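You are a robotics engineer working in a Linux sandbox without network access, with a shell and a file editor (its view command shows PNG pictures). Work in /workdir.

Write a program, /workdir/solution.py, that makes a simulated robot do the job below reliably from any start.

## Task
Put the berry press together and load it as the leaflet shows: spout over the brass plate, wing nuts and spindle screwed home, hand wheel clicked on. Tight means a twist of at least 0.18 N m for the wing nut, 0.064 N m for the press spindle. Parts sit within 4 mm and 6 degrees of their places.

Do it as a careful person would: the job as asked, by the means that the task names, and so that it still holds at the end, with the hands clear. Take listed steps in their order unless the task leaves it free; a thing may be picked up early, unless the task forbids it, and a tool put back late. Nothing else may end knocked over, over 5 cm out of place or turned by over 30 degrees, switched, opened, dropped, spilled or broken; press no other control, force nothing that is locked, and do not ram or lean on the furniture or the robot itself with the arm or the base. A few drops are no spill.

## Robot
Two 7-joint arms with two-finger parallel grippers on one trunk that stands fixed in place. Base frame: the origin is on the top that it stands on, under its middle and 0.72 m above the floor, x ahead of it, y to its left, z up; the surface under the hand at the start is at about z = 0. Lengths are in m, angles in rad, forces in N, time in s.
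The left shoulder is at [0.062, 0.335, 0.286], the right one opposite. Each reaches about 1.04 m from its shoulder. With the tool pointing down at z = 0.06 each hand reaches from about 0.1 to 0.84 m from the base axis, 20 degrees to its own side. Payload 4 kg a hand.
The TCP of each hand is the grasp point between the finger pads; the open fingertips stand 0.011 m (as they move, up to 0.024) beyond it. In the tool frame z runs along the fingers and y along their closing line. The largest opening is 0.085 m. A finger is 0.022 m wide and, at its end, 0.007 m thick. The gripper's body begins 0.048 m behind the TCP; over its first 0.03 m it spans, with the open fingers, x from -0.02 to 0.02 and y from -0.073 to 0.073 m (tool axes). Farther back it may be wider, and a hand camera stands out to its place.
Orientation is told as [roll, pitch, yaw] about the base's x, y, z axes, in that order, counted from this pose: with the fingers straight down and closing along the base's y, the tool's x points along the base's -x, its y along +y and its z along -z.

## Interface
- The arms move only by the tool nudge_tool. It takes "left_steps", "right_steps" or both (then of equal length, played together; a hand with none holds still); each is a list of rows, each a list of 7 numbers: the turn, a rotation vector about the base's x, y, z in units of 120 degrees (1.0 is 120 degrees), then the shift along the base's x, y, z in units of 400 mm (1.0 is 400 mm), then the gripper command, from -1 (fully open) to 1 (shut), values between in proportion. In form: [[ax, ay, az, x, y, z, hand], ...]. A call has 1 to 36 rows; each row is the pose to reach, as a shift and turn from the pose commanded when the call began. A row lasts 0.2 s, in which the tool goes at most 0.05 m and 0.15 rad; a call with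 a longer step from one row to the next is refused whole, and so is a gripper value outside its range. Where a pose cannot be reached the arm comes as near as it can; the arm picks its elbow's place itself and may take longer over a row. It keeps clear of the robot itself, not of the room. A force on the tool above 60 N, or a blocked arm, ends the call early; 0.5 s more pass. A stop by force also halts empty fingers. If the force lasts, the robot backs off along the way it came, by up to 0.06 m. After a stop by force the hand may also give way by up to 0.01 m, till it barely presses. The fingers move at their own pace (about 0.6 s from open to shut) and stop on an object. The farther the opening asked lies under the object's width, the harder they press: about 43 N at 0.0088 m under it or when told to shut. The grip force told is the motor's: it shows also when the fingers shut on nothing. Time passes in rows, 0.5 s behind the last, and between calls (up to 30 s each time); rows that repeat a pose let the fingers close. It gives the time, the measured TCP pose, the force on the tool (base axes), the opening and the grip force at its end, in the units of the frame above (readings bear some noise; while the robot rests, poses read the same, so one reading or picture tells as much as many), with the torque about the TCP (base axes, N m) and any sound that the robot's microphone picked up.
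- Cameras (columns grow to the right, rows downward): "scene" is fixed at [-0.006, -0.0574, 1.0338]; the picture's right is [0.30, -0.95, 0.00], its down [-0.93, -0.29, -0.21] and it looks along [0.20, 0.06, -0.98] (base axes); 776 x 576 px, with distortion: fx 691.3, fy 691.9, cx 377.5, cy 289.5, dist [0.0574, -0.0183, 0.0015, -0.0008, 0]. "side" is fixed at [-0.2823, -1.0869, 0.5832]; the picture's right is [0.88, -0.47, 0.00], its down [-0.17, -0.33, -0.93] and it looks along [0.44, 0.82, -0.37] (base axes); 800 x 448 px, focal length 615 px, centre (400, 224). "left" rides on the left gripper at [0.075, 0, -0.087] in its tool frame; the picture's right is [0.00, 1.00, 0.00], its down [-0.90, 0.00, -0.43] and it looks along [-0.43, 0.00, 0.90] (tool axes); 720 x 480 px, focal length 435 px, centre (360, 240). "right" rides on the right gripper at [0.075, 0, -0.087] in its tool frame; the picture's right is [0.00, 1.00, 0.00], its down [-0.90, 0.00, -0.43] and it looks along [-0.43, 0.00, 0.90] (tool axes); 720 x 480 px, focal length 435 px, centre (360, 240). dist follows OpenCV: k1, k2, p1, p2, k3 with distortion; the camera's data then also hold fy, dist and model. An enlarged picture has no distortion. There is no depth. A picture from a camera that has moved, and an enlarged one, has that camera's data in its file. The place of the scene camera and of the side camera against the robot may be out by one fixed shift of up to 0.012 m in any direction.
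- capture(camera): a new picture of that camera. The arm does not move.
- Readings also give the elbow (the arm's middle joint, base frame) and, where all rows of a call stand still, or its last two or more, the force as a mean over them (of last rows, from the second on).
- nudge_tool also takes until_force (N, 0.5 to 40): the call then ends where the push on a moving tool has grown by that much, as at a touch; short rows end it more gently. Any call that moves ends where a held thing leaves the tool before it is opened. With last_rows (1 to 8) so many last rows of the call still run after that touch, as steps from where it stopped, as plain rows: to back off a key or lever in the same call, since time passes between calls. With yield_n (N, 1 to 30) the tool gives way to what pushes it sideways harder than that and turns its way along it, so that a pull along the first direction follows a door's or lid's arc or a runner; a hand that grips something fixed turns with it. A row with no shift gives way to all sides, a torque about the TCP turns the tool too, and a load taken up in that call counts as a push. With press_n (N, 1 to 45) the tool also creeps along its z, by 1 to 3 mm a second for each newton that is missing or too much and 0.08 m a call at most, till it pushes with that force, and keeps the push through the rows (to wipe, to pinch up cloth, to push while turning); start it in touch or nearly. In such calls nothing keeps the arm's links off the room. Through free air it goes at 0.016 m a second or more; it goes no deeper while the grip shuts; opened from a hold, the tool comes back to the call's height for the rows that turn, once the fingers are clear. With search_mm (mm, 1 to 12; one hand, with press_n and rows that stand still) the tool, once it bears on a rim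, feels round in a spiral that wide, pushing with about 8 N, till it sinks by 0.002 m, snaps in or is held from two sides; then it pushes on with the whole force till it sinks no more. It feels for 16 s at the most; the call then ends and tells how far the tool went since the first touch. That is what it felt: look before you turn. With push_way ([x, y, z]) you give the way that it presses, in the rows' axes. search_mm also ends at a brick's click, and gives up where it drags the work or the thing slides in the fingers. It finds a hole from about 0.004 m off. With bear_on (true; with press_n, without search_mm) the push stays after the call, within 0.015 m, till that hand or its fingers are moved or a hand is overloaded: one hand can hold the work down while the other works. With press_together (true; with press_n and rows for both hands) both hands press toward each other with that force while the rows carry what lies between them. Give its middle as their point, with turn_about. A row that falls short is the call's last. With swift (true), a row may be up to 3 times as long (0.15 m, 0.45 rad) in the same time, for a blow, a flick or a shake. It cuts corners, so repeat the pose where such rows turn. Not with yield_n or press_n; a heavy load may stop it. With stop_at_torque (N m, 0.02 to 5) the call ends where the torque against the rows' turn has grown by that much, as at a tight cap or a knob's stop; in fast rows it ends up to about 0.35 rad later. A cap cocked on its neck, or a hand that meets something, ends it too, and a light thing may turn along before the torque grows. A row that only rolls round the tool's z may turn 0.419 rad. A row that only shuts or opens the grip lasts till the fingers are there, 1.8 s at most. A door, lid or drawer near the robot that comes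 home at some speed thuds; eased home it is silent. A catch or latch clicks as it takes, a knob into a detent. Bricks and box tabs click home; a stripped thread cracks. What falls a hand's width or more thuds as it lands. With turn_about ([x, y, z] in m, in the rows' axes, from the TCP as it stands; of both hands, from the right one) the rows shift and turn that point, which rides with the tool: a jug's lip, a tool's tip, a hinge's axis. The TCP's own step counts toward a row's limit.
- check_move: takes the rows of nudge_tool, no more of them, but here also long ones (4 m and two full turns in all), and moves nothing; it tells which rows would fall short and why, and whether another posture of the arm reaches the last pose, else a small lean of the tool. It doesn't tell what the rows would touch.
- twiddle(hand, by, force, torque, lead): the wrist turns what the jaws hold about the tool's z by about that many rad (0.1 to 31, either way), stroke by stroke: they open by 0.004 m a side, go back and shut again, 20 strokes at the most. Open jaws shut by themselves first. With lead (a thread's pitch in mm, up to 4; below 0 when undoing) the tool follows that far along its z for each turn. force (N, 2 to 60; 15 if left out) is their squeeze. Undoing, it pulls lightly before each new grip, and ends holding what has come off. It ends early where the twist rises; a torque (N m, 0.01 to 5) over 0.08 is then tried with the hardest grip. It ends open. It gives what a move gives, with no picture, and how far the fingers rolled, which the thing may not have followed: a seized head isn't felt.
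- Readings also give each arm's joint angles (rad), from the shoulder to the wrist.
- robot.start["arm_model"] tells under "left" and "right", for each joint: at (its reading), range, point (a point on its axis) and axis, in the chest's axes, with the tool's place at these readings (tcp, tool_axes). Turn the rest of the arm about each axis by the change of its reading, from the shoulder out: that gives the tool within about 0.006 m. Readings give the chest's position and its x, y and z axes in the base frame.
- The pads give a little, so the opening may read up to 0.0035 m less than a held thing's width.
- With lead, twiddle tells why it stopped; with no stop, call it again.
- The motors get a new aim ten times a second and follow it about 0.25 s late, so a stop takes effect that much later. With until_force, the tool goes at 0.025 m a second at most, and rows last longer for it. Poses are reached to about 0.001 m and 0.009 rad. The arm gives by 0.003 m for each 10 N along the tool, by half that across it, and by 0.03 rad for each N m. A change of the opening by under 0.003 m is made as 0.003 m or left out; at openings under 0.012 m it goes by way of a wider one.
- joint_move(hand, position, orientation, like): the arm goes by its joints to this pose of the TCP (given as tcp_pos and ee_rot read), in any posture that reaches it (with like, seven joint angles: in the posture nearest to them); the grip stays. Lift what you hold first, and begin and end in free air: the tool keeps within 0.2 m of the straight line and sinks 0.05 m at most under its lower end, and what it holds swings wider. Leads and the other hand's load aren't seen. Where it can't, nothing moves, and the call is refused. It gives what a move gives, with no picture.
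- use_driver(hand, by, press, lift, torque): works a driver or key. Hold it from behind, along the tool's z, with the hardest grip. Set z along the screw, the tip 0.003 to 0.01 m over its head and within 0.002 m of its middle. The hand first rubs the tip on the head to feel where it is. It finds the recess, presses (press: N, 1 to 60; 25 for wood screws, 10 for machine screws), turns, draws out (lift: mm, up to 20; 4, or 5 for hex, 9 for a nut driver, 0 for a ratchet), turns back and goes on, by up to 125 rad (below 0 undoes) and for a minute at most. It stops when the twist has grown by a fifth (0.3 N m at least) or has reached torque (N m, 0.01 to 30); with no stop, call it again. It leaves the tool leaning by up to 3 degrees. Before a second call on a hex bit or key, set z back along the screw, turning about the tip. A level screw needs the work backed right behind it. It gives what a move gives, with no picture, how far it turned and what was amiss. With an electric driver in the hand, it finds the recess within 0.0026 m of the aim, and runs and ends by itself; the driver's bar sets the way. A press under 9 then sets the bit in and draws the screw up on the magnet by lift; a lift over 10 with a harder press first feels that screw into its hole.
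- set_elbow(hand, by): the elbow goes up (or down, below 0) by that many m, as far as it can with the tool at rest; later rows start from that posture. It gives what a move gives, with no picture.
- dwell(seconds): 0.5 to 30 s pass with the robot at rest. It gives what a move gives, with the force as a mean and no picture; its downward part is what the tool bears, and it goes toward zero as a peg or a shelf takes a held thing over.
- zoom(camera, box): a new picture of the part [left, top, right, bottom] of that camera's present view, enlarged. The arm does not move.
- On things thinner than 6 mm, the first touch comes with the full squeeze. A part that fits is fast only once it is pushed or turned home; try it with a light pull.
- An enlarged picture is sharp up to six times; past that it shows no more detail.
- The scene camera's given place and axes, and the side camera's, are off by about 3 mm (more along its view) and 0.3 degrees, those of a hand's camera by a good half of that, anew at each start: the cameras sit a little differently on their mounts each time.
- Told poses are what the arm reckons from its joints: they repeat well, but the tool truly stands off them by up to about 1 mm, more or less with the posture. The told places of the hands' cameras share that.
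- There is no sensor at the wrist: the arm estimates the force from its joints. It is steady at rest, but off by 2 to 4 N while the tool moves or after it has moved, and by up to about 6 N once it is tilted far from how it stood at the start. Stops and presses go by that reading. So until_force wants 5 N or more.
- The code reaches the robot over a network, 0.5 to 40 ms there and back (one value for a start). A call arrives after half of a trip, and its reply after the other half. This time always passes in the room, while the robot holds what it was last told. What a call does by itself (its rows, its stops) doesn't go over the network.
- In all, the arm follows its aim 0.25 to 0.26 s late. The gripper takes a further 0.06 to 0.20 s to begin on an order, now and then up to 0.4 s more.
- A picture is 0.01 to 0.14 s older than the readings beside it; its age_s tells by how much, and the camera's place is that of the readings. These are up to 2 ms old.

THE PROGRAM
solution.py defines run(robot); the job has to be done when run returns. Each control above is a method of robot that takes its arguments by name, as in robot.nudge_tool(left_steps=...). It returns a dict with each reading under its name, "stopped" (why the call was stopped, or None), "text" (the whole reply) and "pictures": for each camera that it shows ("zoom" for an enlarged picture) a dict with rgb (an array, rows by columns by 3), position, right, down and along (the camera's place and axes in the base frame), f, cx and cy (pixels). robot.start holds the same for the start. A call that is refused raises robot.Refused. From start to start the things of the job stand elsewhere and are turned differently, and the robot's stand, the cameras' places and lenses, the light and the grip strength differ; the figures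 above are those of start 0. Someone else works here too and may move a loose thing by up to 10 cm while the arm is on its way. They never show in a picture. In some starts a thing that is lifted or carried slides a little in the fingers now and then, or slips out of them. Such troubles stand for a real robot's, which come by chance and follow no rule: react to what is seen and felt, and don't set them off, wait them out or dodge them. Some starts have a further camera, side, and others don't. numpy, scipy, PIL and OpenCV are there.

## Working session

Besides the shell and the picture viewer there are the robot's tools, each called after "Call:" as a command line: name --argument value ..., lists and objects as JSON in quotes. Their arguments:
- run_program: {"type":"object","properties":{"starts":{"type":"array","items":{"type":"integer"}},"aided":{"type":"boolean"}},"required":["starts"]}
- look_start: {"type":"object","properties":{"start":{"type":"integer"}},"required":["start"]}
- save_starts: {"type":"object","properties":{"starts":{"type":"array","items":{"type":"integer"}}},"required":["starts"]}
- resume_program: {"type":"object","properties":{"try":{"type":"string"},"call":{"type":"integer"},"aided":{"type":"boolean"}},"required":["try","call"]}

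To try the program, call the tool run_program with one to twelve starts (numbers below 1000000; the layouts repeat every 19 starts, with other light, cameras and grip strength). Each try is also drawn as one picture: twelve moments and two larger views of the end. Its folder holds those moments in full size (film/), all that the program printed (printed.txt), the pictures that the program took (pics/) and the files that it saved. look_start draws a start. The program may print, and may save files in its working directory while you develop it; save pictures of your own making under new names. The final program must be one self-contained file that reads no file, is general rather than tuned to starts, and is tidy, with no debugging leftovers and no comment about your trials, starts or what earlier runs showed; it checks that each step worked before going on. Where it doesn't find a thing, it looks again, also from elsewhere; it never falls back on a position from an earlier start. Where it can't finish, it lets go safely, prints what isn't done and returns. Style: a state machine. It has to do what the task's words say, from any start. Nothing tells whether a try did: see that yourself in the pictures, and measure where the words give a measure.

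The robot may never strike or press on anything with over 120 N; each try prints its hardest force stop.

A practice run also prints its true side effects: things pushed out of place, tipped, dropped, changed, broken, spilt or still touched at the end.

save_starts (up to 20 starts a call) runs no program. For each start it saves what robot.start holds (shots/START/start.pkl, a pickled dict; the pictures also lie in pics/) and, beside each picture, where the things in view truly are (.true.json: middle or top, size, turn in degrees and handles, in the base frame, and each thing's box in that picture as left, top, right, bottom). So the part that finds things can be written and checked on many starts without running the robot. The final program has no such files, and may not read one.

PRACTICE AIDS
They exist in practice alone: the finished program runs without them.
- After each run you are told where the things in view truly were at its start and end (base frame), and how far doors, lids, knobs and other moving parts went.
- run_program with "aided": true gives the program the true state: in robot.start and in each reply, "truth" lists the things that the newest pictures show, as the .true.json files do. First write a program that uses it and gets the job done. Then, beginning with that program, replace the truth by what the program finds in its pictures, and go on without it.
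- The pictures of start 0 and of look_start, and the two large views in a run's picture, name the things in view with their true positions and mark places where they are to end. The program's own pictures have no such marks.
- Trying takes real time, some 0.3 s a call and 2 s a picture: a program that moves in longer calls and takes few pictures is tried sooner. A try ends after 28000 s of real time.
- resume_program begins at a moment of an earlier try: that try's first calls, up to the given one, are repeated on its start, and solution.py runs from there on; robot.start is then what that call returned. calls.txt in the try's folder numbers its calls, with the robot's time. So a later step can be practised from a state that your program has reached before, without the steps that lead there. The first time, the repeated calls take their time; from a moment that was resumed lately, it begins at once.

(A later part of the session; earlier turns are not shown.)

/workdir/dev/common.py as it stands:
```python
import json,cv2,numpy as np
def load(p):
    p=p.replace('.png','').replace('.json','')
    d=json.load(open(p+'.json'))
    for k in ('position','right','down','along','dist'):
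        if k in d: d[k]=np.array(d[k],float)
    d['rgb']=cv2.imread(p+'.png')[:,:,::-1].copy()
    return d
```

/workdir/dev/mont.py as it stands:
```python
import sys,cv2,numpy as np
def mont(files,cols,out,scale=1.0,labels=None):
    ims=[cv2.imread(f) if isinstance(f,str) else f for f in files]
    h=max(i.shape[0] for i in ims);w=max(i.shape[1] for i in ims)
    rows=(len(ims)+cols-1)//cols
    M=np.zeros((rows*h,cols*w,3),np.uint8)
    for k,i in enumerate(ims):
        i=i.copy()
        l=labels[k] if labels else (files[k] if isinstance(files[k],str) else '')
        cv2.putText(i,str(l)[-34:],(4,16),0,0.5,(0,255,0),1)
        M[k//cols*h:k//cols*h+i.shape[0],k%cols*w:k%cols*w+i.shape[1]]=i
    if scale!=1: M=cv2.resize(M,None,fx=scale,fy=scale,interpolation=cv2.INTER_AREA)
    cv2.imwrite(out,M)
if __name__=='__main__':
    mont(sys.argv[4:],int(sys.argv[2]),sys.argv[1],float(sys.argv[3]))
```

```bash
cd /workdir; cat src/40_scene.py
```

```text
# ----------------------------------------------------------------------------
# Planning where the hands go
# ----------------------------------------------------------------------------

def clearances(points, solids, far=0.03):
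    """For each solid and each set of points, how far they stay apart, up to `far`."""
    rooms = np.full((len(solids), len(points)), far)
    low, high = points.min(1) - far, points.max(1) + far
    for room, (shape, at) in zip(rooms, solids):
        corners = apply(at, shape.corners)
        sets = np.flatnonzero(np.all((low < corners.max(0)) & (high > corners.min(0)), axis=1))
        local = apply(inv(at), points[sets])
        near = np.all((local > shape.corners.min(0) - far) & (local < shape.corners.max(0) + far), axis=2)
        if near.any():
            np.minimum.at(room, sets[np.nonzero(near)[0]], shape.distance(local[near]))
    return rooms


def clearance(points, solids, far=0.03):
    """For each set of points, how far it stays from all the solids, up to `far`."""
    return clearances(points, solids, far).min(0, initial=far)


@functools.lru_cache(None)
def hand_points(width, slack):
    """Points on the fingertips, and on the rest of the hand, as it opens from `width` by `slack` mm."""
    fingers = np.vstack([finger_shape(round(min(gap, WIDE_OPEN))).surface for gap in (width, width + slack)])
    tips = fingers[:, 2] > (finger_reach(width) - 22) * MM
    return fingers[tips], np.vstack([fingers[~tips][::5], PALM.surface])


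def tightness(tips, rest):
    """A cost for the room left at the fingertips and at the rest of the hand; infinite where they touch."""
    cost = np.exp(-np.abs(tips) / 0.002) + 2 * np.exp(-np.abs(rest) / 0.007)
    return np.where((tips > 0) & (rest > 2 * MM), cost, np.inf)


def standoff(part, grip):
    """The shift along the fingers that takes them from the grip to just before the part."""
    nearest = apply(inv(grip.tool), part.shape.corners)[:, 2].min()
    return pose(-np.clip(finger_reach(grip.width) * MM - nearest + 0.015, 0.03, 0.05) * Z)


class Scene:
    """Everything that a hand has to keep clear of."""

    DETOUR = 4        # the cost of a grip that only serves to put a part down somewhere else

    def __init__(self, link, things):
        self.things = things
        self.arms = [Arm(link, name, self) for name in HANDS]
        self.trunk = [(MAST, pose())] + [(COLUMN, pose(arm.chain.shoulder * [1, 1, 0])) for arm in self.arms]

    def other(self, arm):
        return self.arms[arm is self.arms[0]]

    def solids(self, without=()):
        """The things that lie where they were last seen, as shapes with poses."""
        without = [*without, *(arm.held for arm in self.arms)]
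        return [(t.shape, t.pose) for t in self.things if t.pose is not None and t not in without]

    def obstacles(self, arm, without=()):
        """The things and the robot's trunk; also the other arm, if `arm` is given."""
        solids = self.solids(without) + self.trunk
        return solids + self.other(arm).hand_solids() + self.other(arm).arm_solids() if arm else solids

    def rooms(self, arm, tools, points, without=(), far=0.03):
        """How far the points (in the tool's axes) stay from each obstacle and from the table, at each tool pose."""
        world = apply(tools, points)
        return np.vstack([clearances(world, self.obstacles(arm, without), far), world[..., 2].min(1)])

    def room(self, arm, tools, points, without=(), far=0.03):
        """For each tool pose, the least of these distances, up to `far`."""
        return self.rooms(arm, tools, points, without, far).min(0)

    def borne(self, part):
        """The part's pose, raised by what it seems to be sunk in whatever it lies on."""
        sunk = -self.room(None, part.pose[None], part.shape.corners, [part])[0]
        return pose(np.clip(sunk, 0, 3 * MM) * Z) @ part.pose

    def crowding(self, tools, width, slack, part):
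        tips, rest = hand_points(width, slack)
        return tightness(self.room(None, tools, tips, [part], 0.01), self.room(None, tools, rest, [part]))

    def remoteness(self, spots):
        """How hard each spot is to reach from straight above, for the arm that has it easier: from 0 to 1."""
        return np.minimum(np.minimum(*(arm.chain.strain(pose(spots, tool_axes(0))) for arm in self.arms)), 1)

    def placings(self, arm, part, in_hand, width):
        """The tool poses at which the part would be let go in its place, with their costs, the best first."""
        turns = turn(np.outer(np.arange(0, 360, 15 if part.thread else part.period or 15) * DEG, Z))
        tools = pose(part.fall * Z) @ part.seat @ turns @ inv(in_hand)
        lifted = pose((part.entry - part.fall + HOVER) * Z) @ tools
        costs = arm.chain.strain(tools) + arm.chain.strain(lifted)
        if part.thread:
            costs += 2 * arm.chain.strain(tools[:, None] @ stroke(FIRST_STROKE)).max(1)
        able = np.isfinite(costs)
        if able.any():
            lowest = pose((part.thread.length if part.thread else 1.5) * MM * Z) @ tools
            costs[able] += np.maximum(*(self.crowding(at[able], width, LET_GO, part) for at in (lowest, lifted)))
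        return [(costs[i], tools[i]) for i in np.argsort(costs) if np.isfinite(costs[i])]

    def takeovers(self, part, holder, width):
        """The grips by which a second hand could take the part from a hand at `holder` in the part's axes."""
        solids = [(finger_shape(round(min(gap, WIDE_OPEN))), holder) for gap in (width, width + SLACK)]
        solids.append((PALM, holder))
        options = []
        for grip in part.grips:
            if grip.final and grip.tool[2, 2] < -0.999:
                tools = np.array([grip.tool, grip.tool @ pose(-0.015 * Z), grip.tool @ pose(-0.04 * Z)])
                rooms = (clearance(apply(tools, points), solids) for points in hand_points(grip.width, SLACK))
                options.append((grip.cost + tightness(*rooms).max(), grip))
        return sorted((option for option in options if np.isfinite(option[0])), key=lambda option: option[0])

    def pickups(self, part):
        """Yield arm, grip and opening for each way to pick the part up and carry on with it, the best first."""
        grips, queue, onward = part.grips, [], {}
        tools = self.borne(part) @ np.array([grip.tool for grip in grips])
        for side, arm in enumerate(self.arms):
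            costs = ([grip.cost for grip in grips] + 0.5 * angle(tools[:, :3, 2], -Z) ** 2
                     + np.maximum(arm.chain.strain(tools), arm.chain.strain(pose(0.05 * Z) @ tools))
                     + 2.5 * max(0, -arm.side * part.centre[1]))
            queue += [(cost, side, i, 0) for i, cost in enumerate(costs) if np.isfinite(cost) and tools[i, 2, 2] < -0.4]
        heapq.heapify(queue)
        while queue:
            cost, side, i, gap = heapq.heappop(queue)
            arm, grip = self.arms[side], grips[i]
            if gap:
                yield arm, grip, gap
                continue
            if part.shape.distance(apply(grip.tool, np.vstack(hand_points(grip.width + 3, 0)))).min() < 0:
                continue
            way = tools[i] @ pose(np.outer((0, -0.015, -0.04), Z))
            crowding, slack = min((self.crowding(way, grip.width, slack, part).max() + 0.1 * (SLACK - slack), slack)
                                  for slack in (SLACK, LET_GO))
            if np.isfinite(crowding):
                in_hand = inv(grip.tool)
                key = side, (in_hand[:3, 0 if part.period else 2:].round(4) + 0.0).tobytes()
                if key not in onward:
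                    onward[key] = (self.placings(arm, part, in_hand, grip.width) if grip.final
                                   else self.takeovers(part, grip.tool, grip.width))
                cost += crowding + (onward[key][0][0] if onward[key] else self.DETOUR)
                heapq.heappush(queue, (cost, side, i, min(WIDE_OPEN, grip.width + slack)))

    def meetings(self, giver):
        """Yield the giving hand's pose and the taking hand's grip for each way to hand a part over, the best first."""
        part, taker, holder = giver.held, self.other(giver), inv(giver.in_hand)
        spots = np.array(list(itertools.product((0.3, 0.37, 0.44), np.arange(-0.3, 0.31, 0.075), (0.07, 0.12, 0.2))))
        turns = [rot(yaw * DEG * Z) @ rot(roll * DEG * X) @ rot(pitch * DEG * Y)
                 for yaw in range(-60, 61, 20) for roll in (-20, 0, 20) for pitch in (-25, 0, 25)]
        frames = pose(spots[:, None], turns).reshape(-1, 4, 4)
        over_press = np.linalg.norm(frames[:, :2, 3] - part.foot.pose[:2, 3], axis=1) < 0.15
        options = []
        for cost, grip in self.takeovers(part, holder, giver.hold.width):
            up, toward_giver = -unit(holder[:3, 2] + grip.tool[:3, 2]), unit(grip.tool[:3, 2] - holder[:3, 2])
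            leftward = giver.side * toward_giver
            poses = frames @ inv(pose(part.shape.centre, np.column_stack([np.cross(leftward, up), leftward, up])))
            costs = (cost + giver.chain.strain(poses @ holder) + taker.chain.strain(poses @ grip.tool)
                     + taker.chain.strain(poses @ grip.tool @ pose(-0.1 * Z)) + 6 * frames[:, 2, 3] + over_press
                     + 0.5 * np.linalg.norm(rotvec(frames), axis=1)
                     + np.linalg.norm(frames[:, :3, 3] - giver.tool[:3, 3], axis=1))
            options += [(costs[i], poses[i], grip) for i in np.flatnonzero(np.isfinite(costs))]
        for _, at, grip in sorted(options, key=lambda option: option[0])[:4000]:
            way = at @ grip.tool @ pose([(0, 0, 0), (0, -0.05, -0.08), (0, 0.05, -0.08)])
            if (self.room(None, way, taker.body_points(grip.width + SLACK)[::5]).min() > 0.02
                    and self.room(None, (at @ holder)[None], giver.body_points()[::5]).min() > 0.02):
                yield at @ holder, grip

    def restings(self, arm):
        """Yield tool poses at which the held part hangs just above a free spot: the level ones, then the others.

        A good spot is easy to reach from straight above, and is not one from which the part was taken before.
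        """
        part, points, ways = arm.held, arm.body_points()[::5], compass(np.arange(4) * np.pi / 2)
        lean = swing(-arm.tool[:3, 2], (arm.tool @ arm.in_hand)[:3, 2])
        righting = np.interp(np.linalg.norm(lean) / DEG, (0, 45, 80, 85), (0, 45, 45, 0)) * DEG
        up = rot(righting * unit(lean)) @ -arm.tool[:3, 2]
        axes = rot(np.outer(np.arange(0, 360, 45) * DEG, Z)) @ rot(swing(up, Z)) @ arm.tool[:3, :3]
        spots = np.array(list(itertools.product(np.arange(0.2, 0.5, 0.04), np.arange(-0.4, 0.41, 0.04), [0])))
        tools = pose(spots[:, None] + part.foot.pose[1, 3] * Y, axes).reshape(-1, 4, 4)
        tools[:, 2, 3] = 0.03 - apply(tools[0], points)[:, 2].min()
        spots = apply(tools @ arm.in_hand, part.shape.centre)
        costs = (arm.chain.strain(tools) + 3 * self.remoteness(spots) + part.visits(spots, 0.06)
                 + 2 * np.linalg.norm(spots - arm.tool[:3, 3], axis=1)
                 + (np.linalg.norm(spots[:, :2] - part.foot.pose[:2, 3], axis=1) < 0.19))
        uneven = []
        for tool in tools[np.argsort(costs)[:np.isfinite(costs).sum()]]:
            nearby = pose(0.02 * ways) @ tool
            if self.room(arm, nearby, points).min() > 0.013:
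                below = apply(nearby @ arm.in_hand, part.shape.corners).reshape(-1, 1, 3) * (X + Y) + 5 * MM * Z
                if len(set(clearance(below, self.solids()) < 0)) == 1:
                    yield tool
                else:
                    uneven.append(tool)
        yield from uneven

    def shoves(self, part):
        """Yield the arm and two tool poses for each way to push the part into the open with shut fingers.

        The ways that touch no other part come first.
        """
        yield from self._shoves(part, [part])
        yield from self._shoves(part, [thing for thing in self.things if isinstance(thing, Part) and not thing.fitted])

    def _shoves(self, part, loose):
        def clear(at, without):
            tips, rest = (self.room(None, at[None], points, without, 0.005)[0] for points in hand_points(0, 0))
            return tips > 0.8 * MM and rest > 3 * MM

        @functools.lru_cache(None)
        def track(w, h):
            """For a way and a hand: where it can set down, and its poses from the part on while it stays clear."""
            run_up = pose(np.outer(np.arange(part.shape.radius + 0.06, 0, -0.002), -ways[w])) @ tools[w][h]
            apart = clearance(apply(inv(run_up), body), [(finger_shape(0), pose()), (PALM, pose())], 0.005)
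            if apart.min() > -2.5 * MM:
                return None, []
            starts = run_up[max(0, np.argmax(apart < MM) - 2)::-2]
            sweep = pose(np.outer(np.arange(10) * step, ways[w])) @ starts[0]
            sweep = list(itertools.takewhile(lambda at: clear(at, loose), sweep))
            return next((at for at in starts if sweep and clear(at, [part])), None), sweep

        others, fixed, step = self.obstacles(None, [part]), self.obstacles(None, loose), 0.0095
        body, ways = apply(self.borne(part), part.shape.surface), compass(np.array(ALL_ROUND) * DEG)
        shares, yaws, leans, asides = np.transpose(list(itertools.product(
            (0.12, 0.3, 0.5, 0.72), np.arange(8) * 45 * DEG, (0, 0.45), (0, -10 * MM, 10 * MM))))
        heights = body[:, 2].min() + shares * np.ptp(body[:, 2])
        targets = [(*body[body[:, 2] > height, :2].mean(0), height) for height in heights]
        hands = pose(np.outer(asides, Y), list(map(tool_axes, yaws, leans))) @ pose(-finger_reach(0) * MM * Z)
        tools = [pose(targets, rot(heading(way) * Z)) @ hands for way in ways]
        awkward = shares + 0.7 * np.abs(np.sin(2 * yaws)) + leans + 100 * np.abs(asides)
        options = []
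        for (w, way), steps in itertools.product(enumerate(ways), (3, 6, 9)):
            length = (steps - 0.5) * step
            room = clearance(body + np.outer(np.linspace(0, length, 13), way)[:, None], fixed, 0.015)
            if room.min() < min(room[0], 0) - MM:
                continue
            end = part.centre + length * way
            beside = clearance((end + (part.shape.radius + 0.01) * ways)[:, None], others, 0.015).mean()
            above, = clearance(np.array([[end + 0.09 * Z]]), others, 0.085)
            outside = np.maximum(np.abs(end - (0.37, part.foot.centre[1], 0)) - (0.17, 0.4, 1), 0).sum()
            worth = (beside / 0.003 + above / 0.025 + room.mean() / 0.008 - outside / 0.03 - length / 0.06
                     - 2 * self.remoteness(end) - part.visits(end, 0.02))
            for arm in self.arms:
                costs = arm.chain.strain(tools[w]) + awkward - worth
                options += [(cost, arm, w, h, steps) for h, cost in enumerate(costs) if np.isfinite(cost)]
        for _, arm, w, h, steps in sorted(options, key=lambda option: option[0]):
            first, poses = track(w, h)
            if first is not None and len(poses) > steps:
                yield arm, first, poses[steps]
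```

```bash
cd /workdir/dev; cat lg.sh; ./lg.sh 039_start102 630 680
```

```text
#!/bin/bash
# lg.sh RUN from to [width]
awk -v a=$2 -v b=$3 '{if(match($0,/^\[[0-9]+/)){n=substr($0,2,RLENGTH-1)+0}; if(n>=a&&n<=b)print}' /workdir/runs/$1/log.txt | grep -v NEXT_PART | sed 's/  */ /g;s/\[ /[/g;s/ cpu[0-9]*//;s/measure_press/mp/' | sed "s/.stops so far[^]]*//" | cut -c1-${4:-200}
[645 t1092] AIM WING NUT left
 fit7 mp press foot s 0.59 d [0.3 -0.3 -1.2] r [0. 0. -0.2] at [350.5 127.1 -1.2] tilt 0.0 yaw -111.0 
[650 t1126] LOCATE WING NUT left
 fit8 locate wing nut s 0.78 d [0.4 -0.8 -4.7] r [160. -10.1 69. ] at [309. 36.7 6.3] tilt 70.3 yaw 103.2 
[655 t1134] PICK WING NUT left
[655 t1134] SHOVE WING NUT left
 # 658 nudge_tool left {} ['stopped in row 19 (left hand): the force on the tool passed its limit at 91 N (the readings are from after the stop); the commanded pose is now the measured one'] z 139.8 F
 [658] SETBACK in shove wing nut: the left arm did not arrive (stopped in row 19 (left hand): the force on the tool passed its limit at 91 N (the readings are from after the stop); the commanded pose 
[658 t1150] RECOVER WING NUT left
[661 t1158] AIM WING NUT left
 fit9 mp press foot s 0.59 d [-0.2 -0.8 -1.1] r [0. 0. 0.1] at [350.3 126.3 -1.1] tilt 0.0 yaw -110.9 
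[666 t1164] LOCATE WING NUT left
 fit10 locate wing nut s 0.68 d [-0.3 0. 0.8] r [-0.9 -0.1 -0.2] at [308.8 36.7 7.2] tilt 70.3 yaw 102.9 
[671 t1170] PICK WING NUT left
[671 t1170] SHOVE WING NUT left
 # 674 nudge_tool left {'until_force': 6} [] z 38.5 F [1.3 -1. -0.1] M [0.19 0.19 0.45] gap 0.0 grip 0.0 q7 -0.07
 # 675 nudge_tool left {'until_force': 8} [] z 38.9 F [1. 1.2 -0.3] M [-0.04 0.22 0.23] gap 0.0 grip 0.0 q7 -0.265
 [675] SETBACK in shove wing nut: the wing nut had to be pushed into the open
[675 t1185] RECOVER WING NUT left
[678 t1191] SURVEY WING NUT left
 # 679 nudge_tool right {} [] z 380.1 F [0.5 0. 0.7] M [0.02 -0.05 0.02] gap 85.2 grip 0.1 q7 -0.003
 # 699 nudge_tool left {} [] z 379.9 F [0.6 1. -0.4] M [-0.13 -0.01 0.18] gap 85.2 grip 0.1 q7 -0.061
```

```bash
cd /workdir; cat src/50_job.py
```

```text
# ----------------------------------------------------------------------------
# The job, as a state machine
# ----------------------------------------------------------------------------

class State(enum.Enum):
    """Each state is carried out by the method of Job that has its name, which gives the next state."""

    PREPARE = enum.auto()
    SURVEY = enum.auto()
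    NEXT_PART = enum.auto()
    AIM = enum.auto()
    LOCATE = enum.auto()
    PICK = enum.auto()
    SHOVE = enum.auto()
    HAND_OVER = enum.auto()
    CARRY = enum.auto()
    LOWER = enum.auto()
    LET_GO = enum.auto()
    START_THREAD = enum.auto()
    SCREW = enum.auto()
    CLICK_ON = enum.auto()
    CENTRE = enum.auto()
    VERIFY = enum.auto()
    RECOVER = enum.auto()
    PUT_DOWN = enum.auto()
    FINISH = enum.auto()
    DONE = enum.auto()


class Job:
    STATIONS = ((0.46, 0.47, 10), (0.58, 0.3, 15), (0.38, 0.26, 22), (0.5, 0.08, 10))   # camera x, |y|; lean
    LEAST_MERIT = 0.22
    MOST_SETBACKS = 12
    TWIST_MARGIN = 0.1        # N m that a reading of the twist has to lie above what counts as tight

    def __init__(self, robot):
        self.link = Link(robot)
        self.leaflet = Thing("leaflet", leaflet_shape(), WHITE, 360, askew=25)
        self.foot = Thing("press foot", foot_shape(), RED, 360)
        self.parts = press_parts(self.foot)
        socket = Thing("socket", socket_shape(), BORED)
        self.boards = [Thing("board", board_shape(), PINE, 180) for _ in range(2)]
        self.scene = Scene(self.link, [self.foot, self.leaflet, socket, *self.parts, *self.boards])
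        self.arm = self.scene.arms[0]
        self.aimed = None         # the arm and the base that it has just measured
        self.setbacks = collections.Counter()
        self.lost = True          # whether the table has to be surveyed

    @property
    def part(self):
        """The part whose turn it is."""
        return next((part for part in self.parts if not part.fitted), None)

    @property
    def snapped(self):
        """Whether the part that was picked up last has been heard to click."""
        return "snap" in self.link.heard or "click" in self.link.heard

    def run(self, state=State.PREPARE):
        while state is not State.DONE:
            try:
                state = getattr(self, state.name.lower())()
            except Setback as setback:
                print(f"Setback: {setback}.")
                self.lost |= isinstance(setback, Lost)
                self.setbacks[self.part] += 1
                state = State.RECOVER if self.setbacks[self.part] < self.MOST_SETBACKS + 3 else State.FINISH

    def use(self, arm):
        """Work with this arm, with the other one out of its way."""
        self.scene.other(arm).park()
        self.arm = arm
        return arm

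    def move_press(self, foot_pose):
        """Note a new pose of the foot, with all that it carries."""
        for part in self.parts:
            if part.fitted:
                part.pose = foot_pose @ inv(self.foot.pose) @ part.pose
        self.foot.pose = foot_pose

    def measure_press(self, thing):
        """Measure the foot, and from close by one thing of the press; tells whether that was seen."""
        foot, frames = self.foot, [(self.foot.centre, 0.115)]
        if thing is not foot:
            frames.append((thing.centre, thing.shape.radius + 0.012))
        wide, *close = self.arm.inspect(thing.centre, *frames, variant=self.setbacks[self.part])
        at, share = refine(foot, foot.pose[None], [view.behind(self.scene.solids([foot])) for view in wide], 6, UPRIGHT)
        if share < foot.least_share:
            raise Lost("the press is no longer where it was seen")
        self.move_press(pose(-at[2, 3] * Z) @ at)
        if close:
            views = [view.behind(self.scene.solids([thing])) for view in close[0]]
            at, share = (refine(thing, thing.seat[None], views, 4, SIDEWAYS) if thing.shape.rounded
                         else refine(thing, thing.pose[None], views, spin=bool(thing.period and thing.thread)))
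            if share < thing.least_share:
                return False
            thing.seen_at(at)
        self.aimed = self.arm, thing
        return True

    def check_press(self):
        """Make sure, from where the hand is, that the foot still stands where it was measured."""
        foot = self.foot
        view = self.arm.look().behind(self.arm.hand_solids()[2:] + self.scene.solids([foot]))
        (at,), (share,) = fit(foot.shape, foot.pose[None], [view], (3, 2, 1.5, 1, 1, 0.6, 0.4, 0.4), free=ON_TABLE)
        if share < 0.25 or np.linalg.norm((at - foot.pose)[:3, 3]) > 4 * MM:
            raise Setback("the press seems to have been moved")

    def find(self, survey, thing, found):
        """Give the thing its likeliest pose and further leads; it cannot be one that is `found` already."""
        press = [(part.shape, part.pose) for part in self.parts if part.fitted]
        astray, shape = self.setbacks[thing] > 0, thing.shape
        trust = 1.15 if astray or thing.striking else 1.5   # in its still lying where it was seen
        finds = [] if thing.pose is None else [(trust * merit, at) for merit, at in survey.at(thing, thing.pose, press)]
        if astray or not any(merit > 0.7 for merit, _ in finds):
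            finds += survey.on_table(thing, tumbled=astray)
        if astray and thing.handled:
            press.append((self.foot.shape, self.foot.pose))
            fallen = survey.at(thing, thing.seat, press) + survey.on_press(thing, press)
            finds += [(0.7 * merit, at) for merit, at in fallen if thing.could_rest(at, press)]
        taken, leads = [other.centre for other in found if other.name == thing.name], []
        for merit, at in sorted(finds, key=lambda find: -find[0]):
            centre = apply(at, shape.centre)
            apart = all(np.linalg.norm(centre - other) > 0.6 * shape.radius for other in taken)
            if apart and merit > 0.3 * self.LEAST_MERIT:
                taken.append(centre)
                leads.append((merit, at if isinstance(thing, Part) else pose(-min(0, at[2, 3]) * Z) @ at))
        best = leads.pop(0)[1] if leads and leads[0][0] > self.LEAST_MERIT else None
        thing.leads = [at for _, at in leads[:5]]
        if thing is not self.foot:
            thing.pose = best
        elif best is None:
            raise Lost("the press foot is not to be seen")
        else:
            self.move_press(best)
            survey.bound(thing)

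    def find_all(self, survey):
        """Find one thing after the other, the plainest first; the boards come last, as things lie on them."""
        fitted = [part for part in self.parts if part.fitted]
        found = list(fitted)
        for thing in sorted(self.scene.things, key=lambda t: (not t.striking, t in self.boards, self.setbacks[t])):
            if thing not in fitted:
                self.find(survey, thing, found)
                if thing.pose is not None:
                    found.append(thing)
                    survey.explain([thing, *fitted] if thing is self.foot else [thing])

    def touch(self, part):
        """Set the shut fingertips on top of a part."""
        arm, top = self.arm, apply(part.pose, part.shape.corners[:, 2].max() * Z)
        tools = pose(top, [tool_axes(yaw * DEG) for yaw in ALL_ROUND]) @ pose(-finger_reach(0) * MM * Z)
        tools = tools[np.argsort(arm.chain.strain(tools) + 0.1 * np.linalg.norm(rotvec(inv(arm.tool) @ tools), axis=1))]
        arm.grip(0)
        if not any(arm.go(pose(HOVER * Z) @ tool, [tool]) for tool in tools[:8]):
            raise Setback(f"the {arm.name} hand cannot get at the {part.name}")
        if not arm.line(arm.aim @ pose((HOVER + 0.006) * Z), speed=0.008, until_force=5):
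            raise Setback(f"the fingertips do not meet the {part.name}")

    # The states

    def prepare(self):
        for arm in self.scene.arms:
            arm.rise(arm.rest[2, 3])
        for arm in sorted(self.scene.arms, key=lambda arm: -arm.side * arm.tool[1, 3]):
            arm.park()
        return State.SURVEY

    def survey(self):
        """Look over the table from high up, each time from other places, and find everything on it."""
        views, attempt = [], sum(self.setbacks.values())
        jitter = np.random.default_rng(attempt).uniform(-0.04, 0.04, (len(self.STATIONS), 3)) * bool(attempt)
        for arm in self.scene.arms[::-1]:
            self.use(arm).grip(WIDE_OPEN)
            for (x, y, lean), shift in zip(self.STATIONS, jitter):
                arm.calibrated = arm.calibrated or arm.calibrate()
                eye = pose(shift + (x, y * arm.side, 0.52), tool_axes(0, -lean * DEG))
                if arm.go(eye @ pose(-CAMERA_MOUNT[:3, 3])):
                    views.append(arm.look())
            if self.foot.pose is not None:
                with contextlib.suppress(Setback):
                    pair, = arm.inspect(self.foot.centre, (self.foot.centre, 0.125), variant=attempt)
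                    views += [view.coarser(self.foot.centre, 1) for view in pair]
        self.find_all(Survey(views, self.scene.trunk))
        self.aimed, self.lost = None, False
        return State.NEXT_PART

    def next_part(self):
        return State.AIM if self.part else State.FINISH

    def aim(self):
        part = self.part
        if part.pose is None and not part.leads:
            raise Lost(f"the {part.name} is not to be seen where it was expected")
        part.seen_at(part.leads.pop(0) if part.pose is None else part.pose)
        nearest = self.scene.arms[int(part.centre[1] < 0)]
        picker, grip, _ = next(self.scene.pickups(part), (nearest, None, 0))
        placer = picker if grip is None or grip.final else self.scene.other(picker)
        if self.aimed != (placer, part.base):
            self.use(placer)
            if not self.measure_press(part.base):
                raise Setback(f"the {part.base.name} is not to be seen in the press")
        self.use(picker)
        return State.LOCATE

    def locate(self):
        """Measure the part from close by; where it is not there, go on to the next lead."""
        part, views, at, share = self.part, [], self.part.pose, 0
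        frame = part.centre, 1.2 * part.shape.radius + 0.009
        for arm in (self.arm, self.scene.other(self.arm)):
            with contextlib.suppress(Setback):
                pair, = self.use(arm).inspect(part.centre, frame, variant=self.setbacks[part])
                views = [view.among(self.scene.solids([part])) for view in pair]
                break
        for spread, count in ((0.002, 300), (0.3 * part.shape.radius, 1500)):
            if views and share < part.least_share + 0.15:
                starts = np.concatenate([[at], part.guesses(part.centre, spread, count, tumbled=True)])
                seen, merit = refine(part, starts, views, spin=bool(part.period))
                if merit > share and part.lowest(seen) > -6 * MM:
                    at, share = seen, merit
        if share < part.least_share:
            part.missed_at.append(part.centre)
            part.pose = None
            return State.AIM
        part.seen_at(at)
        part.leads = []
        return State.VERIFY if part.seated and not part.thread else State.PICK

    def pick(self):
        part = self.part
        on_thread = part.on_thread
        for arm, grip, gap in itertools.islice(self.scene.pickups(part), 24):
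            tool = part.pose @ grip.tool
            self.use(arm).asked_gap = gap
            onward = tool @ stroke(FIRST_STROKE) if on_thread else [pose(0.03 * Z) @ tool]
            if (grip.final or not on_thread) and arm.go(tool @ standoff(part, grip), [tool, *onward]):
                break
        else:
            return State.SHOVE
        arm.take(part, grip)
        part.lay_at.append(part.centre)
        if on_thread:
            arm.release(part.thread.span)
            arm.run(arm.aim @ stroke(FIRST_STROKE))
            return State.SCREW
        if arm.line(pose(0.025 * Z) @ arm.aim, speed=0.025, until_force=10):
            if arm.feels():
                arm.release(gap)
            raise Setback(f"the {part.name} did not come up with the hand")
        self.link.heard = ""
        return State.CARRY if grip.final else State.HAND_OVER

    def shove(self):
        """Push a part that no hand can take out into the open; where it has not budged, in another way."""
        part = self.part
        tried = 3 * part.visits(part.centre, 0.008) ** 2
        for arm, first, last in itertools.islice(self.scene.shoves(part), tried, tried + 30):
            self.use(arm).asked_gap = 0
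            if arm.go(pose(0.05 * Z) @ first, [first, last]):
                part.handled = True
                part.lay_at.append(part.centre)
                if not arm.line(first, speed=0.025, until_force=6):
                    arm.line(last, speed=0.02, until_force=8)
                raise Lost(f"the {part.name} had to be pushed into the open")
        raise Lost(f"no hand can get at the {part.name}")

    def hand_over(self):
        part, giver, taker = self.part, self.arm, self.scene.other(self.arm)
        for tool, grip in itertools.islice(self.scene.meetings(giver), 0, 150, 5):
            if not giver.go(tool, [tool @ pose(-0.06 * Z)]):
                continue
            giver.check_hold()
            part.pose = giver.tool @ giver.in_hand
            first, second, before, goal = part.pose @ grip.tool @ np.array(
                [pose((0, -0.05, -0.08)), pose((0, 0.05, -0.08)), standoff(part, grip), pose()])
            taker.asked_gap = WIDE_OPEN
            if taker.go(first, [second, before, goal]):
                break
        else:
            raise Setback(f"the {part.name} cannot be passed on and has to be put down")
        views = [taker.look(part.centre, part.shape.radius + 0.008)]
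        taker.travel(stepped([first, second]))
        views.append(taker.look(part.centre, part.shape.radius + 0.008))
        part.pose, _ = refine(part, part.pose[None], views, 4)
        taker.asked_gap = min(WIDE_OPEN, grip.width + SLACK)
        taker.travel(stepped([second, part.pose @ grip.tool @ standoff(part, grip)], 0.015))
        taker.take(part, grip)
        giver.release(min(WIDE_OPEN, giver.hold.width + SLACK))
        giver.line(giver.aim @ pose(-0.06 * Z))
        self.use(taker).check_hold()
        return State.CARRY

    def carry(self):
        part, arm = self.part, self.arm
        lift = pose((part.entry - part.fall + HOVER) * Z)
        onward = [pose(), *stroke(FIRST_STROKE)] if part.thread else [pose()]
        placings = self.scene.placings(arm, part, arm.in_hand, arm.hold.width)[:8]
        if not any(arm.go(lift @ tool, tool @ onward) for _, tool in placings):
            raise Setback(f"the {arm.name} arm finds no way to bring the {part.name} to the press")
        for _ in range(4):
            slid = arm.check_hold()
            arm.settle(lift @ self.goal())
            if slid < 1.5 * MM:
                self.check_press()
                return State.LOWER
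        raise Setback(f"the {part.name} keeps sliding in the fingers")

    def goal(self):
        """The tool pose, near its present one, at which the held part would be let go in its place."""
        part, seat = self.part, self.part.seat
        now = inv(seat) @ self.arm.tool @ self.arm.in_hand
        yaw = rotvec(rot(swing(now[:3, 2], Z)) @ now[:3, :3])[2]
        if part.period and not part.thread:
            yaw = round(yaw / DEG / part.period) * part.period * DEG
        return pose(part.fall * Z) @ seat @ turn(yaw * Z) @ inv(self.arm.in_hand)

    def lower(self):
        """Lower the held part till it bears; where it catches on the way, try just beside."""
        part, arm = self.part, self.arm
        rest = part.thread.length * MM if part.thread else 1.5 * MM * part.snaps
        lift = pose((part.entry - part.fall + 0.003) * Z)
        around = np.array([0, 3, 1, 4, 2, 5]) * 60 * DEG
        for aside in [np.zeros(3), *(1.3 * MM * compass(around)), *(2.2 * MM * compass(around + 30 * DEG))]:
            goal = pose(aside) @ self.goal()
            arm.line(lift @ goal, goal, speed=0.012, until_force=6)
            if arm.tool[2, 3] < goal[2, 3] + rest + 3.5 * MM:
                return State.START_THREAD if part.thread else State.LET_GO
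            arm.settle(lift @ goal)
            arm.check_hold()
        raise Setback(f"the {part.name} does not go down into its place")

    def let_go(self):
        part, arm = self.part, self.arm
        arm.release(max(13, arm.hold.width + LET_GO))
        part.pose = part.seat @ turn(heading((inv(part.seat) @ part.pose)[:3, 0]) * Z)
        arm.line(pose(0.035 * Z) @ arm.aim)
        return State.VERIFY

    def start_thread(self):
        part, arm = self.part, self.arm
        stopped = arm.run(arm.aim @ arm.in_hand @ stroke(-FIRST_STROKE, 0.14) @ inv(arm.in_hand), press_n=3)
        arm.release(part.thread.span)
        if stopped:
            raise Setback(f"the {part.name} does not start on its thread")
        return State.SCREW

    def screw(self):
        """Turn the part stroke by stroke. Its twist is what the wrist's torque drops by as the fingers open."""
        part, arm, thread = self.part, self.arm, self.part.thread
        lowest = part.seat[2, 3] + thread.tcp * MM
        end = pose(part.seat[:3, 3] * (X + Y), rot(swing(arm.aim[:3, 2], -Z)) @ arm.aim[:3, :3])
        height, roll = lowest + np.clip(part.misfit()[1], 0, (thread.length - 0.5 * thread.pitch) * MM), 0.0
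        arm.settle(pose(height * Z) @ end)
        wings = heading((inv(end) @ part.pose)[:3, 0])

        def rolled(to, step, pitch=0):
            rolls = np.linspace(roll, to, int(abs(to - roll) / step) + 2)
            heights = np.maximum(height - (rolls - roll) * pitch * MM / (2 * np.pi), lowest)
            return pose(np.outer(heights, Z)) @ end @ turn(np.outer(rolls, Z))

        nips, proofs = 2 * bool(self.setbacks[part]), 0
        for _ in range(int(3 * thread.length / thread.pitch) + 12):
            back = (wings + FIRST_STROKE) % np.pi - FIRST_STROKE if part.period else -FIRST_STROKE
            back = roll if nips and roll < -thread.nip else back
            arm.run(rolled(back, 0.4))
            roll = back
            arm.grip(0)
            to = back + thread.nip if nips else 0
            way = rolled(to, 0.4 if height > lowest + 1.5 * thread.pitch * MM else 0.2, thread.pitch)
            stopped = arm.run(way[1:], **({} if nips else {"stop_at_torque": 0.5}))
            roll = wrap(rotvec(inv(end) @ arm.tool)[2] + FIRST_STROKE / 2) - FIRST_STROKE / 2
            height, wings = np.interp(roll, (back, to), way[[0, -1], 2, 3]), roll
            force, torque = arm.reading("force"), arm.reading("torque")[2]
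            arm.grip(thread.span)
            end[:2, 3] += 0.07 * MM * np.clip(force - arm.reading("force"), -6, 6)[:2]
            proof = int(np.clip((torque - arm.reading("torque")[2] - thread.tight) / self.TWIST_MARGIN, 0, 2))
            nips = 4 if stopped or proof else max(0, nips - 1)
            proofs = proofs + proof if nips else 0
            if proofs >= 2 + (height > lowest + 2 * MM):
                part.pose = part.seat @ turn(heading((inv(part.seat) @ arm.tool)[:3, 0]) * Z)
                arm.line(pose(0.04 * Z) @ arm.aim)
                return State.VERIFY
        raise Setback(f"the {part.name} does not get tight")

    def click_on(self):
        """Press on the dome with the shut fingertips, harder and harder, till it is heard to snap."""
        part, arm = self.part, self.arm
        self.touch(part)
        for force in (16, 24, 32, 39, 45, 45):
            arm.run([arm.aim] * 10, press_n=force)
            if self.snapped:
                arm.line(arm.aim @ pose(-0.03 * Z))
                return State.VERIFY
        raise Setback(f"the {part.name} does not click on")

    def centre(self):
        """Drag a part that has bounced aside to the middle of the press, under a light touch."""
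        part, arm = self.part, self.arm
        self.touch(part)
        shift = (self.foot.pose - part.pose)[:3, 3] * (X + Y)
        arm.run(pose(np.outer(np.linspace(0, 1, 8), shift)) @ arm.aim, press_n=4)
        arm.line(pose(0.03 * Z) @ arm.aim, speed=0.05)
        part.drags += 1
        return State.VERIFY

    def verify(self):
        part = self.part
        self.arm.asked_gap = WIDE_OPEN
        if not self.measure_press(part):
            raise Setback(f"the {part.name} is not to be seen in its place")
        if not part.seated:
            raise Setback(f"the {part.name} does not sit right")
        if part.snaps and not self.snapped:
            return State.CLICK_ON
        if part.fall and np.linalg.norm((self.foot.pose - part.pose)[:2, 3]) > (2 + 0.4 * part.drags) * MM:
            return State.CENTRE
        part.fitted = True
        return State.NEXT_PART

    def recover(self):
        """Get both hands empty and out of the way, then begin the step anew."""
        self.aimed = None
        for arm in sorted(self.scene.arms, key=lambda arm: bool(arm.held)):
            if arm.held and arm.feels():
                self.arm = arm
                return State.PUT_DOWN
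            if arm.held:
                arm.release(WIDE_OPEN if arm.tool[2, 3] > 0.2 else arm.gap)
                self.part.pose, self.lost = None, True
            if not arm.parked:
                arm.withdraw()
                arm.park()
        if self.setbacks[self.part] >= self.MOST_SETBACKS:
            return State.FINISH
        return State.SURVEY if self.lost else State.NEXT_PART

    def put_down(self):
        arm = self.arm
        for _ in range(2):
            restings = itertools.islice(self.scene.restings(arm), 0, 60, 3)
            if any(arm.go(tool, [pose(-0.035 * Z) @ tool]) for tool in restings):
                break
            arm.park()
        arm.set_down()
        return State.RECOVER

    def finish(self):
        for arm in self.scene.arms:
            with contextlib.suppress(Setback):
                if arm.held:
                    arm.set_down()
                    arm.withdraw()
                arm.park()
        left = [part.name for part in self.parts if not part.fitted]
        print(f"Not done: {', '.join(left)}." if left else "The press is together and loaded.")
        return State.DONE


def run(robot):
    Job(robot).run()
```

```bash
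cd /workdir/dev; cat core.py; cat ../runs/039_start102/calls.txt | sed -n 170,185p | cut -c1-300; head -5 ../runs/039_start102/calls.txt | cut -c1-200; wc -l ../runs/039_start102/calls.txt; grep -n "658 nudge" ../runs/039_start102/log.txt; cat debug.py
```

```text
import sys,glob,json,pickle,time
sys.path.insert(0,'/workdir/dev')
from common import load
from mont import mont
for _f in sorted(glob.glob('/workdir/src/*.py')): exec(compile(open(_f).read(),_f,'exec'))
np.set_printoptions(precision=3,suppress=True,linewidth=200)
def draw(view,items,edges=False,crop=None):
    im=view.picture.rgb[:,:,::-1].copy(); k=1;o=np.zeros(2)
    if crop:
        sh,T=items[0]; u,v,d=view.project(apply(T,sh.centre)); r=sh.radius*1.35*view.picture.f/d; k=crop/2/r; o=np.array([u-r,v-r])
        im=cv2.warpAffine(im,np.array([[k,0,-k*o[0]],[0,k,-k*o[1]]]),(crop,crop),flags=cv2.INTER_CUBIC)
    if edges:
        for e in (view.picture.edges[1:]-o)*k: cv2.circle(im,(int(e[0]+.5),int(e[1]+.5)),0,(255,200,0),-1)
    for sh,T in items:
        P,c=view.sight(sh,T[None],np.arange(len(sh.points))); u,v,_=view.project(apply(T,P[0][c[0]]))
        for a,b in zip((u-o[0])*k,(v-o[1])*k):
            if abs(a)<3000 and abs(b)<3000: cv2.circle(im,(int(a*16),int(b*16)),16,(0,255,0),-1,cv2.LINE_AA,4)
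    return im
def load_run(d):
    start,LOG,VIEWS=pickle.load(open(d+'/log.pkl','rb'))
    pics=[p for p in sorted(glob.glob(d+'/pics/*.png'),key=lambda p:int(p.split('/')[-1].split('_')[0])) if '/000_' not in p]
    for v,p in zip(VIEWS,pics): v['file']=p
    return start,LOG,VIEWS
def mkview(v):
    return View(Picture(load(v['file'])),v['camera'],[(finger_shape(round(v['gap'])),v['tool'])])
def fmt(T): return f"{(T[:3,3]/MM).round(1)} tilt {angle(T[:3,2],Z)/DEG:.1f} yaw {heading(T[:3,0])/DEG:.1f}"
_d=open('/workdir/dev/debug.py').read();exec(_d[_d.index('def restore('):_d.index('def _wrap(')])
class Fake:
    class Refused(Exception): pass
    def __init__(s,st): s.start=st
    def check_move(s,**k): return {'text':''}
def job_at(d,call):
    F,S=pickle.load(open(d+'/fits.pkl','rb'));st,L,V=load_run(d);st=dict(st)
    for c,_,r in L[:call]: st.update(r)
    job=Job(Fake(st));s=[x for x in S if x[0]<=call][-1][2]
    restore(job,s)
    return job
@functools.lru_cache(None)
def _things(d): return {t.name:t for t in Job(Fake(load_run(d)[0])).scene.things}
def get_fit(d,i):
    f=pickle.load(open(d+'/fits.pkl','rb'))[0][i];V=load_run(d)[2];T=_things('/workdir/runs/008_start0')
    views=[View(Picture(load(V[n]['file'])),V[n]['camera'],[(PALM if b=='palm' else finger_shape(b) if isinstance(b,int) else T[b].shape,at) for b,at in bl if b is not None]) for n,bl in zip(f['views'],f['blockers'])]
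    f['truth']=[t for t in V[f['views'][-1]]['truth'] or [] if t['name']==f['name']]
    return f,T[f['name']],views
170 247.8 s nudge_tool
171 247.9 s zoom
172 247.9 s zoom
173 249.3 s check_move
174 253.8 s nudge_tool
175 254.0 s check_move
176 257.3 s nudge_tool
177 257.4 s zoom
178 257.4 s zoom
179 259.0 s nudge_tool
180 259.0 s zoom
181 259.1 s zoom
182 259.9 s check_move
183 263.9 s nudge_tool
184 263.9 s zoom
185 265.6 s nudge_tool
1 1.7 s nudge_tool
2 3.2 s nudge_tool
3 3.3 s check_move
4 10.3 s nudge_tool
5 10.3 s check_move
1085 ../runs/039_start102/calls.txt
45:    # 658 nudge_tool left {} ['stopped in row 19 (left hand): the force on the tool passed its limit at 91 N (the readings are from after the stop); the commanded pose is now the measured one'] z 139.8 F [ 0.8 -1.7  2.6] M [0.15 0.13 0.33] gap 0.0 grip 0.0 q7 0.332


# ---- development only ----
import pickle,time,os,sys,traceback
np.set_printoptions(precision=4,suppress=True,linewidth=200)
LOG=[];VIEWS=[];TAG=[''];FITS=[];SNAPS=[];JOB=[None];TXT=[];TRUTH={}
def say(*a,loud=False):
    s=' '.join(str(x) for x in a);TXT.append(s)
    if loud: print(s[:230])
def fmt(T): return f"{(T[:3,3]/MM).round(1)} tilt {angle(T[:3,2],Z)/DEG:.1f} yaw {heading(T[:3,0])/DEG:.1f}"
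_call=Link.call
def _logged(self,control,**a):
    try: r=_call(self,control,**a)
    except Setback as e: LOG.append((control,a,{'refused':str(e)}));say('REFUSED',e,loud=True);raise
    LOG.append((control,a,{k:v for k,v in r.items() if k!='pictures'}))
    if r.get('truth'):
        TRUTH['now']=r['truth'];A=TRUTH.setdefault('all',{})
        if not TAG[0].startswith('survey'): A.clear()
        A.update({(t['name'],*np.round(t['centre'],2)):t for t in r['truth']})
    if control in('nudge_tool','twiddle','joint_move','dwell','check_move'):
        extra=[l.replace("; the commanded pose now lies on the row's line, as far along as the tool got",'').replace('the force on the tool changed by as much as was asked','FORCE') for l in r['text'].split('\n') if not l.startswith(('left_','right_','left joints','right joints','chest','time','every row')) and 'stops so far' not in l]
        opt={k:v for k,v in a.items() if not k.endswith('steps') and control!='joint_move'}
        h=a.get('hand') or ('left' if 'left_steps' in a else 'right' if 'right_steps' in a else JOB[0].arm.name)
        one=len(a.get(h+'_steps',[]))==1
        if extra or opt or one or control=='joint_move': say('    #',len(LOG),control,h,opt,extra,*([f"z {r[h+'_tcp_pos'][2]/MM:.1f} F",np.round(r[h+'_force'],1),'M',np.round(r[h+'_torque'],3),f"gap {r[h+'_finger_gap']/MM:.1f} grip {r[h+'_gripper_force']} q7 {r[h+'_joint angles'][6]}"] if h+'_force' in r else []))
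    return r
Link.call=_logged
_look=Arm.look
def _looked(self,*a,**k):
    v=_look(self,*a,**k);v.picture.n=len(VIEWS);VIEWS.append(dict(tag=TAG[0],arm=self.name,camera=v.camera,tool=self.tool,gap=self.gap,call=len(LOG),at=a,in_hand=self.in_hand,truth=TRUTH.get('now')));return v
Arm.look=_looked
_refine=refine
def refine(thing,starts,views,reach=6,free=ANY_WAY,spin=False):
    T,s=_refine(thing,starts,views,reach,free,spin)
    who=sys._getframe(1).f_code.co_name
    if who not in('_judge','<lambda>'):
        V=VIEWS[views[-1].picture.n];W=V['camera']@inv(views[-1].camera)
        names={id(t.shape):t.name for t in JOB[0].scene.things};names.update({id(finger_shape(g)):g for g in {round(v['gap']) for v in VIEWS[-6:]}|{round(a.gap) for a in JOB[0].scene.arms}});names[id(PALM)]='palm'
        FITS.append(dict(name=thing.name,who=who,views=[v.picture.n for v in views],T=W@T,start=W@starts[0],share=s,frame=W,free=free,reach=reach,blockers=[[(names.get(id(b)),W@at) for b,at in v.blockers] for v in views]))
        c=apply(W@T,thing.shape.centre);tr=[t for t in V['truth'] or [] if t['name']==thing.name];e=''
        if tr: t=min(tr,key=lambda t:np.linalg.norm(c-t['centre']));e=f"err {((c-t['centre'])/MM).round(1)} ttilt {t.get('tilt',0)}"
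        d=apply(T,thing.shape.centre)-apply(starts[0],thing.shape.centre)
        say(f"   fit{len(FITS)-1} {who} {thing.name} s {s:.2f} d {(d/MM).round(1)} r {(rotvec(T@inv(starts[0]))/DEG).round(1)} at {fmt(W@T)}",e)
    return T,s
def snap(job): return dict(v=2,poses=[t.pose for t in job.scene.things],fitted=[p.fitted for p in job.parts],arm=job.arm.name,arms=[(a.mount,a.asked_gap,a.held and job.parts.index(a.held),a.in_hand,a.hold and tuple(a.hold),a.depth_error) for a in job.scene.arms],places=[p.place for p in job.parts],leads=[list(p.leads) for p in job.parts],handled=[p.handled for p in job.parts],setbacks=[job.setbacks[p] for p in job.parts])
def restore(job,s):
    for t,p in zip(job.scene.things,s['poses'] if 'v' in s else s['poses'][1::-1]+s['poses'][2:]): t.pose=p
    for t,p,q in zip(job.parts,s['fitted'],s['places']): t.fitted=p;t.place[0,3]=q[0,3]
    for p,l,h,n in zip(job.parts,s.get('leads',[]),s.get('handled',[]),s.get('setbacks',[])): p.leads=l;p.handled=h;job.setbacks[p]=n
    for a,(m,g,h,i,hold,de) in zip(job.scene.arms,s['arms']):
        a.mount,a.asked_gap,a.held,a.in_hand,a.hold,a.depth_error=m,g,None if h is None else job.parts[h],i,hold and Grip(*hold),de
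        a.calibrated=True;job.lost=False
        if a.name==s['arm']: job.arm=a
def _wrap(name):
    f=getattr(Job,name)
    def g(self):
        TAG[0]=name+' '+(self.part.name if self.part else '');SNAPS.append((len(LOG),name,snap(self)))
        say(f"[{len(LOG)} t{self.link.readings['time']:.0f} cpu{time.process_time():.0f}] {TAG[0].upper()} {self.arm.name}")
        try: return f(self)
        except Setback as e: say(f"  [{len(LOG)}] SETBACK in {TAG[0]}: {e}");print(len(LOG),name,end=' ');raise
    setattr(Job,name,g)
_take=Arm.take
def _took(self,part,grip):
    say(f"   take {self.name} w {grip.width} cost {grip.cost:.2f} final {grip.final} lean {angle(grip.tool[:3,2],-Z)/DEG:.0f} worldlean {angle((part.pose@grip.tool)[:3,2],-Z)/DEG:.0f} q {self.reading('joint angles').round(2)}");return _take(self,part,grip)
Arm.take=_took
DROP=0;DROPPED=collections.Counter();RND=[None]
_travel=Arm.travel
def _travelled(self,way):
    if DROP and self.held and TAG[0].startswith(('carry','hand_over')) and not DROPPED[self.held] and RND[0].random()<DROP:
        DROPPED[self.held]+=1;k=int(RND[0].integers(1,len(way)+1));g=self.asked_gap
        say(f"DROP {self.held.name} row {k}/{len(way)} at",(way[k-1][:3,3]/MM).round(),loud=True)
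        self.run(way[:k]);self.grip(min(85,self.gap+25));self.grip(g)
        raise Setback('test drop')
    return _travel(self,way)
Arm.travel=_travelled
_find=Job.find
def _found(self,survey,thing,found):
    _find(self,survey,thing,found);at=thing.pose;c=[t for t in TRUTH.get('all',{}).values() if thing.name in t['name']]
    if c:
        t=min(c,key=lambda t:np.linalg.norm(apply(at,thing.shape.centre)-t['centre'])) if at is not None else c[0]
        e=99 if at is None else np.linalg.norm((apply(at,thing.shape.centre)-t['centre'])[:2])/MM
        if e>6 or thing is self.part: say('   found',thing.name,at is not None and fmt(at),f"err {e:.0f} true",t['centre'],t.get('tilt',0),'leads',[round(min(np.linalg.norm(apply(l,thing.shape.centre)-t['centre']) for t in c)/MM) for l in thing.leads],loud=e>6)
    elif at is None: say('   NOT found',thing.name,loud=True)
    return at
Job.find=_found
RESUME=None;EXPERIMENT=None
def run(robot):
    t0=time.time();RND[0]=np.random.default_rng(int(abs(robot.start['left_tcp_pos'][0])*1e5))
    for s in State:
        if s is not State.DONE: _wrap(s.name.lower())
    job=None
    try:
        if RESUME:
            for k,v in RESUME[2].items(): robot.start.setdefault(k,v)
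            LOG.extend([('old',{},{})]*RESUME[3])
        job=JOB[0]=Job(robot)
        if RESUME: restore(job,RESUME[1])
        if EXPERIMENT: EXPERIMENT(job)
        elif RESUME: job.run(State[RESUME[0].upper()])
        else: job.run()
    except Exception: say(traceback.format_exc());print(traceback.format_exc()[-900:])
    finally:
        say(f"fitted {sum(p.fitted for p in job.parts)}/11 real {time.time()-t0:.0f} cpu {time.process_time():.0f}",loud=True)
        open('log.txt','w').write('\n'.join(TXT)+'\n')
        pickle.dump(({a:b for a,b in robot.start.items() if a!='pictures'},LOG,VIEWS),open('log.pkl','wb'));pickle.dump((FITS,SNAPS),open('fits.pkl','wb'))
```

```bash
cd /workdir; grep -n "PALM\|def finger_shape\|def finger_reach\|FOREARM\|UPPER_ARM" -A8 src/12_parts.py src/10_shape.py src/14_things.py | head -90
```

```text
src/12_parts.py:119:def finger_reach(gap):
src/12_parts.py-120-    """How far the fingertips stand beyond the TCP at an opening, both in mm."""
src/12_parts.py-121-    return np.sqrt(57.5 ** 2 - (gap / 2 - 5.5) ** 2) - 33
src/12_parts.py-122-
src/12_parts.py-123-
src/12_parts.py-124-def pad_shape(gap):
src/12_parts.py-125-    """The edges of the two finger pads that the hand's own camera sees."""
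src/12_parts.py-126-    s, tip, inner = Shape(0.5), finger_reach(gap) + 0.8, gap * 0.504
src/12_parts.py-127-    for side in (-1, 1):
--
src/12_parts.py:138:def finger_shape(gap):
src/12_parts.py-139-    """Both fingers with their links, in the tool's axes, at an opening in whole mm."""
src/12_parts.py-140-    s, tip, y = Shape(3), finger_reach(gap), gap / 2
src/12_parts.py-141-    heel = (61 + 0.1 * gap, -68 - 0.3 * gap)
src/12_parts.py-142-    outlines = [
src/12_parts.py-143-        (11, [(y, tip), (y + 7, tip), (y + 7, tip - 38), (y, tip - 38)]),
src/12_parts.py-144-        (8, [(y + 7, tip - 6), (y + 13, tip - 6), (y + 13, tip - 38), (y + 7, tip - 38)]),
src/12_parts.py-145-        (19.5, [(y, tip - 38), (y + 14, tip - 36), (6, -80), (20, -80)]),
src/12_parts.py-146-        (13.5, [(y + 13, tip - 36), (y + 28, tip - 43), (y + 32, tip - 50), heel, (heel[0], heel[1] + 9), (30, -88)]),
--
src/12_parts.py:161:PALM = palm_shape()
src/12_parts.py-162-MAST = mast_shape()
src/12_parts.py-163-COLUMN = Shape(10).tube(52, 0, 160).tube(72, 150, 335)
src/12_parts.py:164:UPPER_ARM = Shape(25).tube(60, 0, 465)
src/12_parts.py:165:FOREARM = Shape(25).tube(52, 0, 315)
src/12_parts.py-166-
src/12_parts.py-167-
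```

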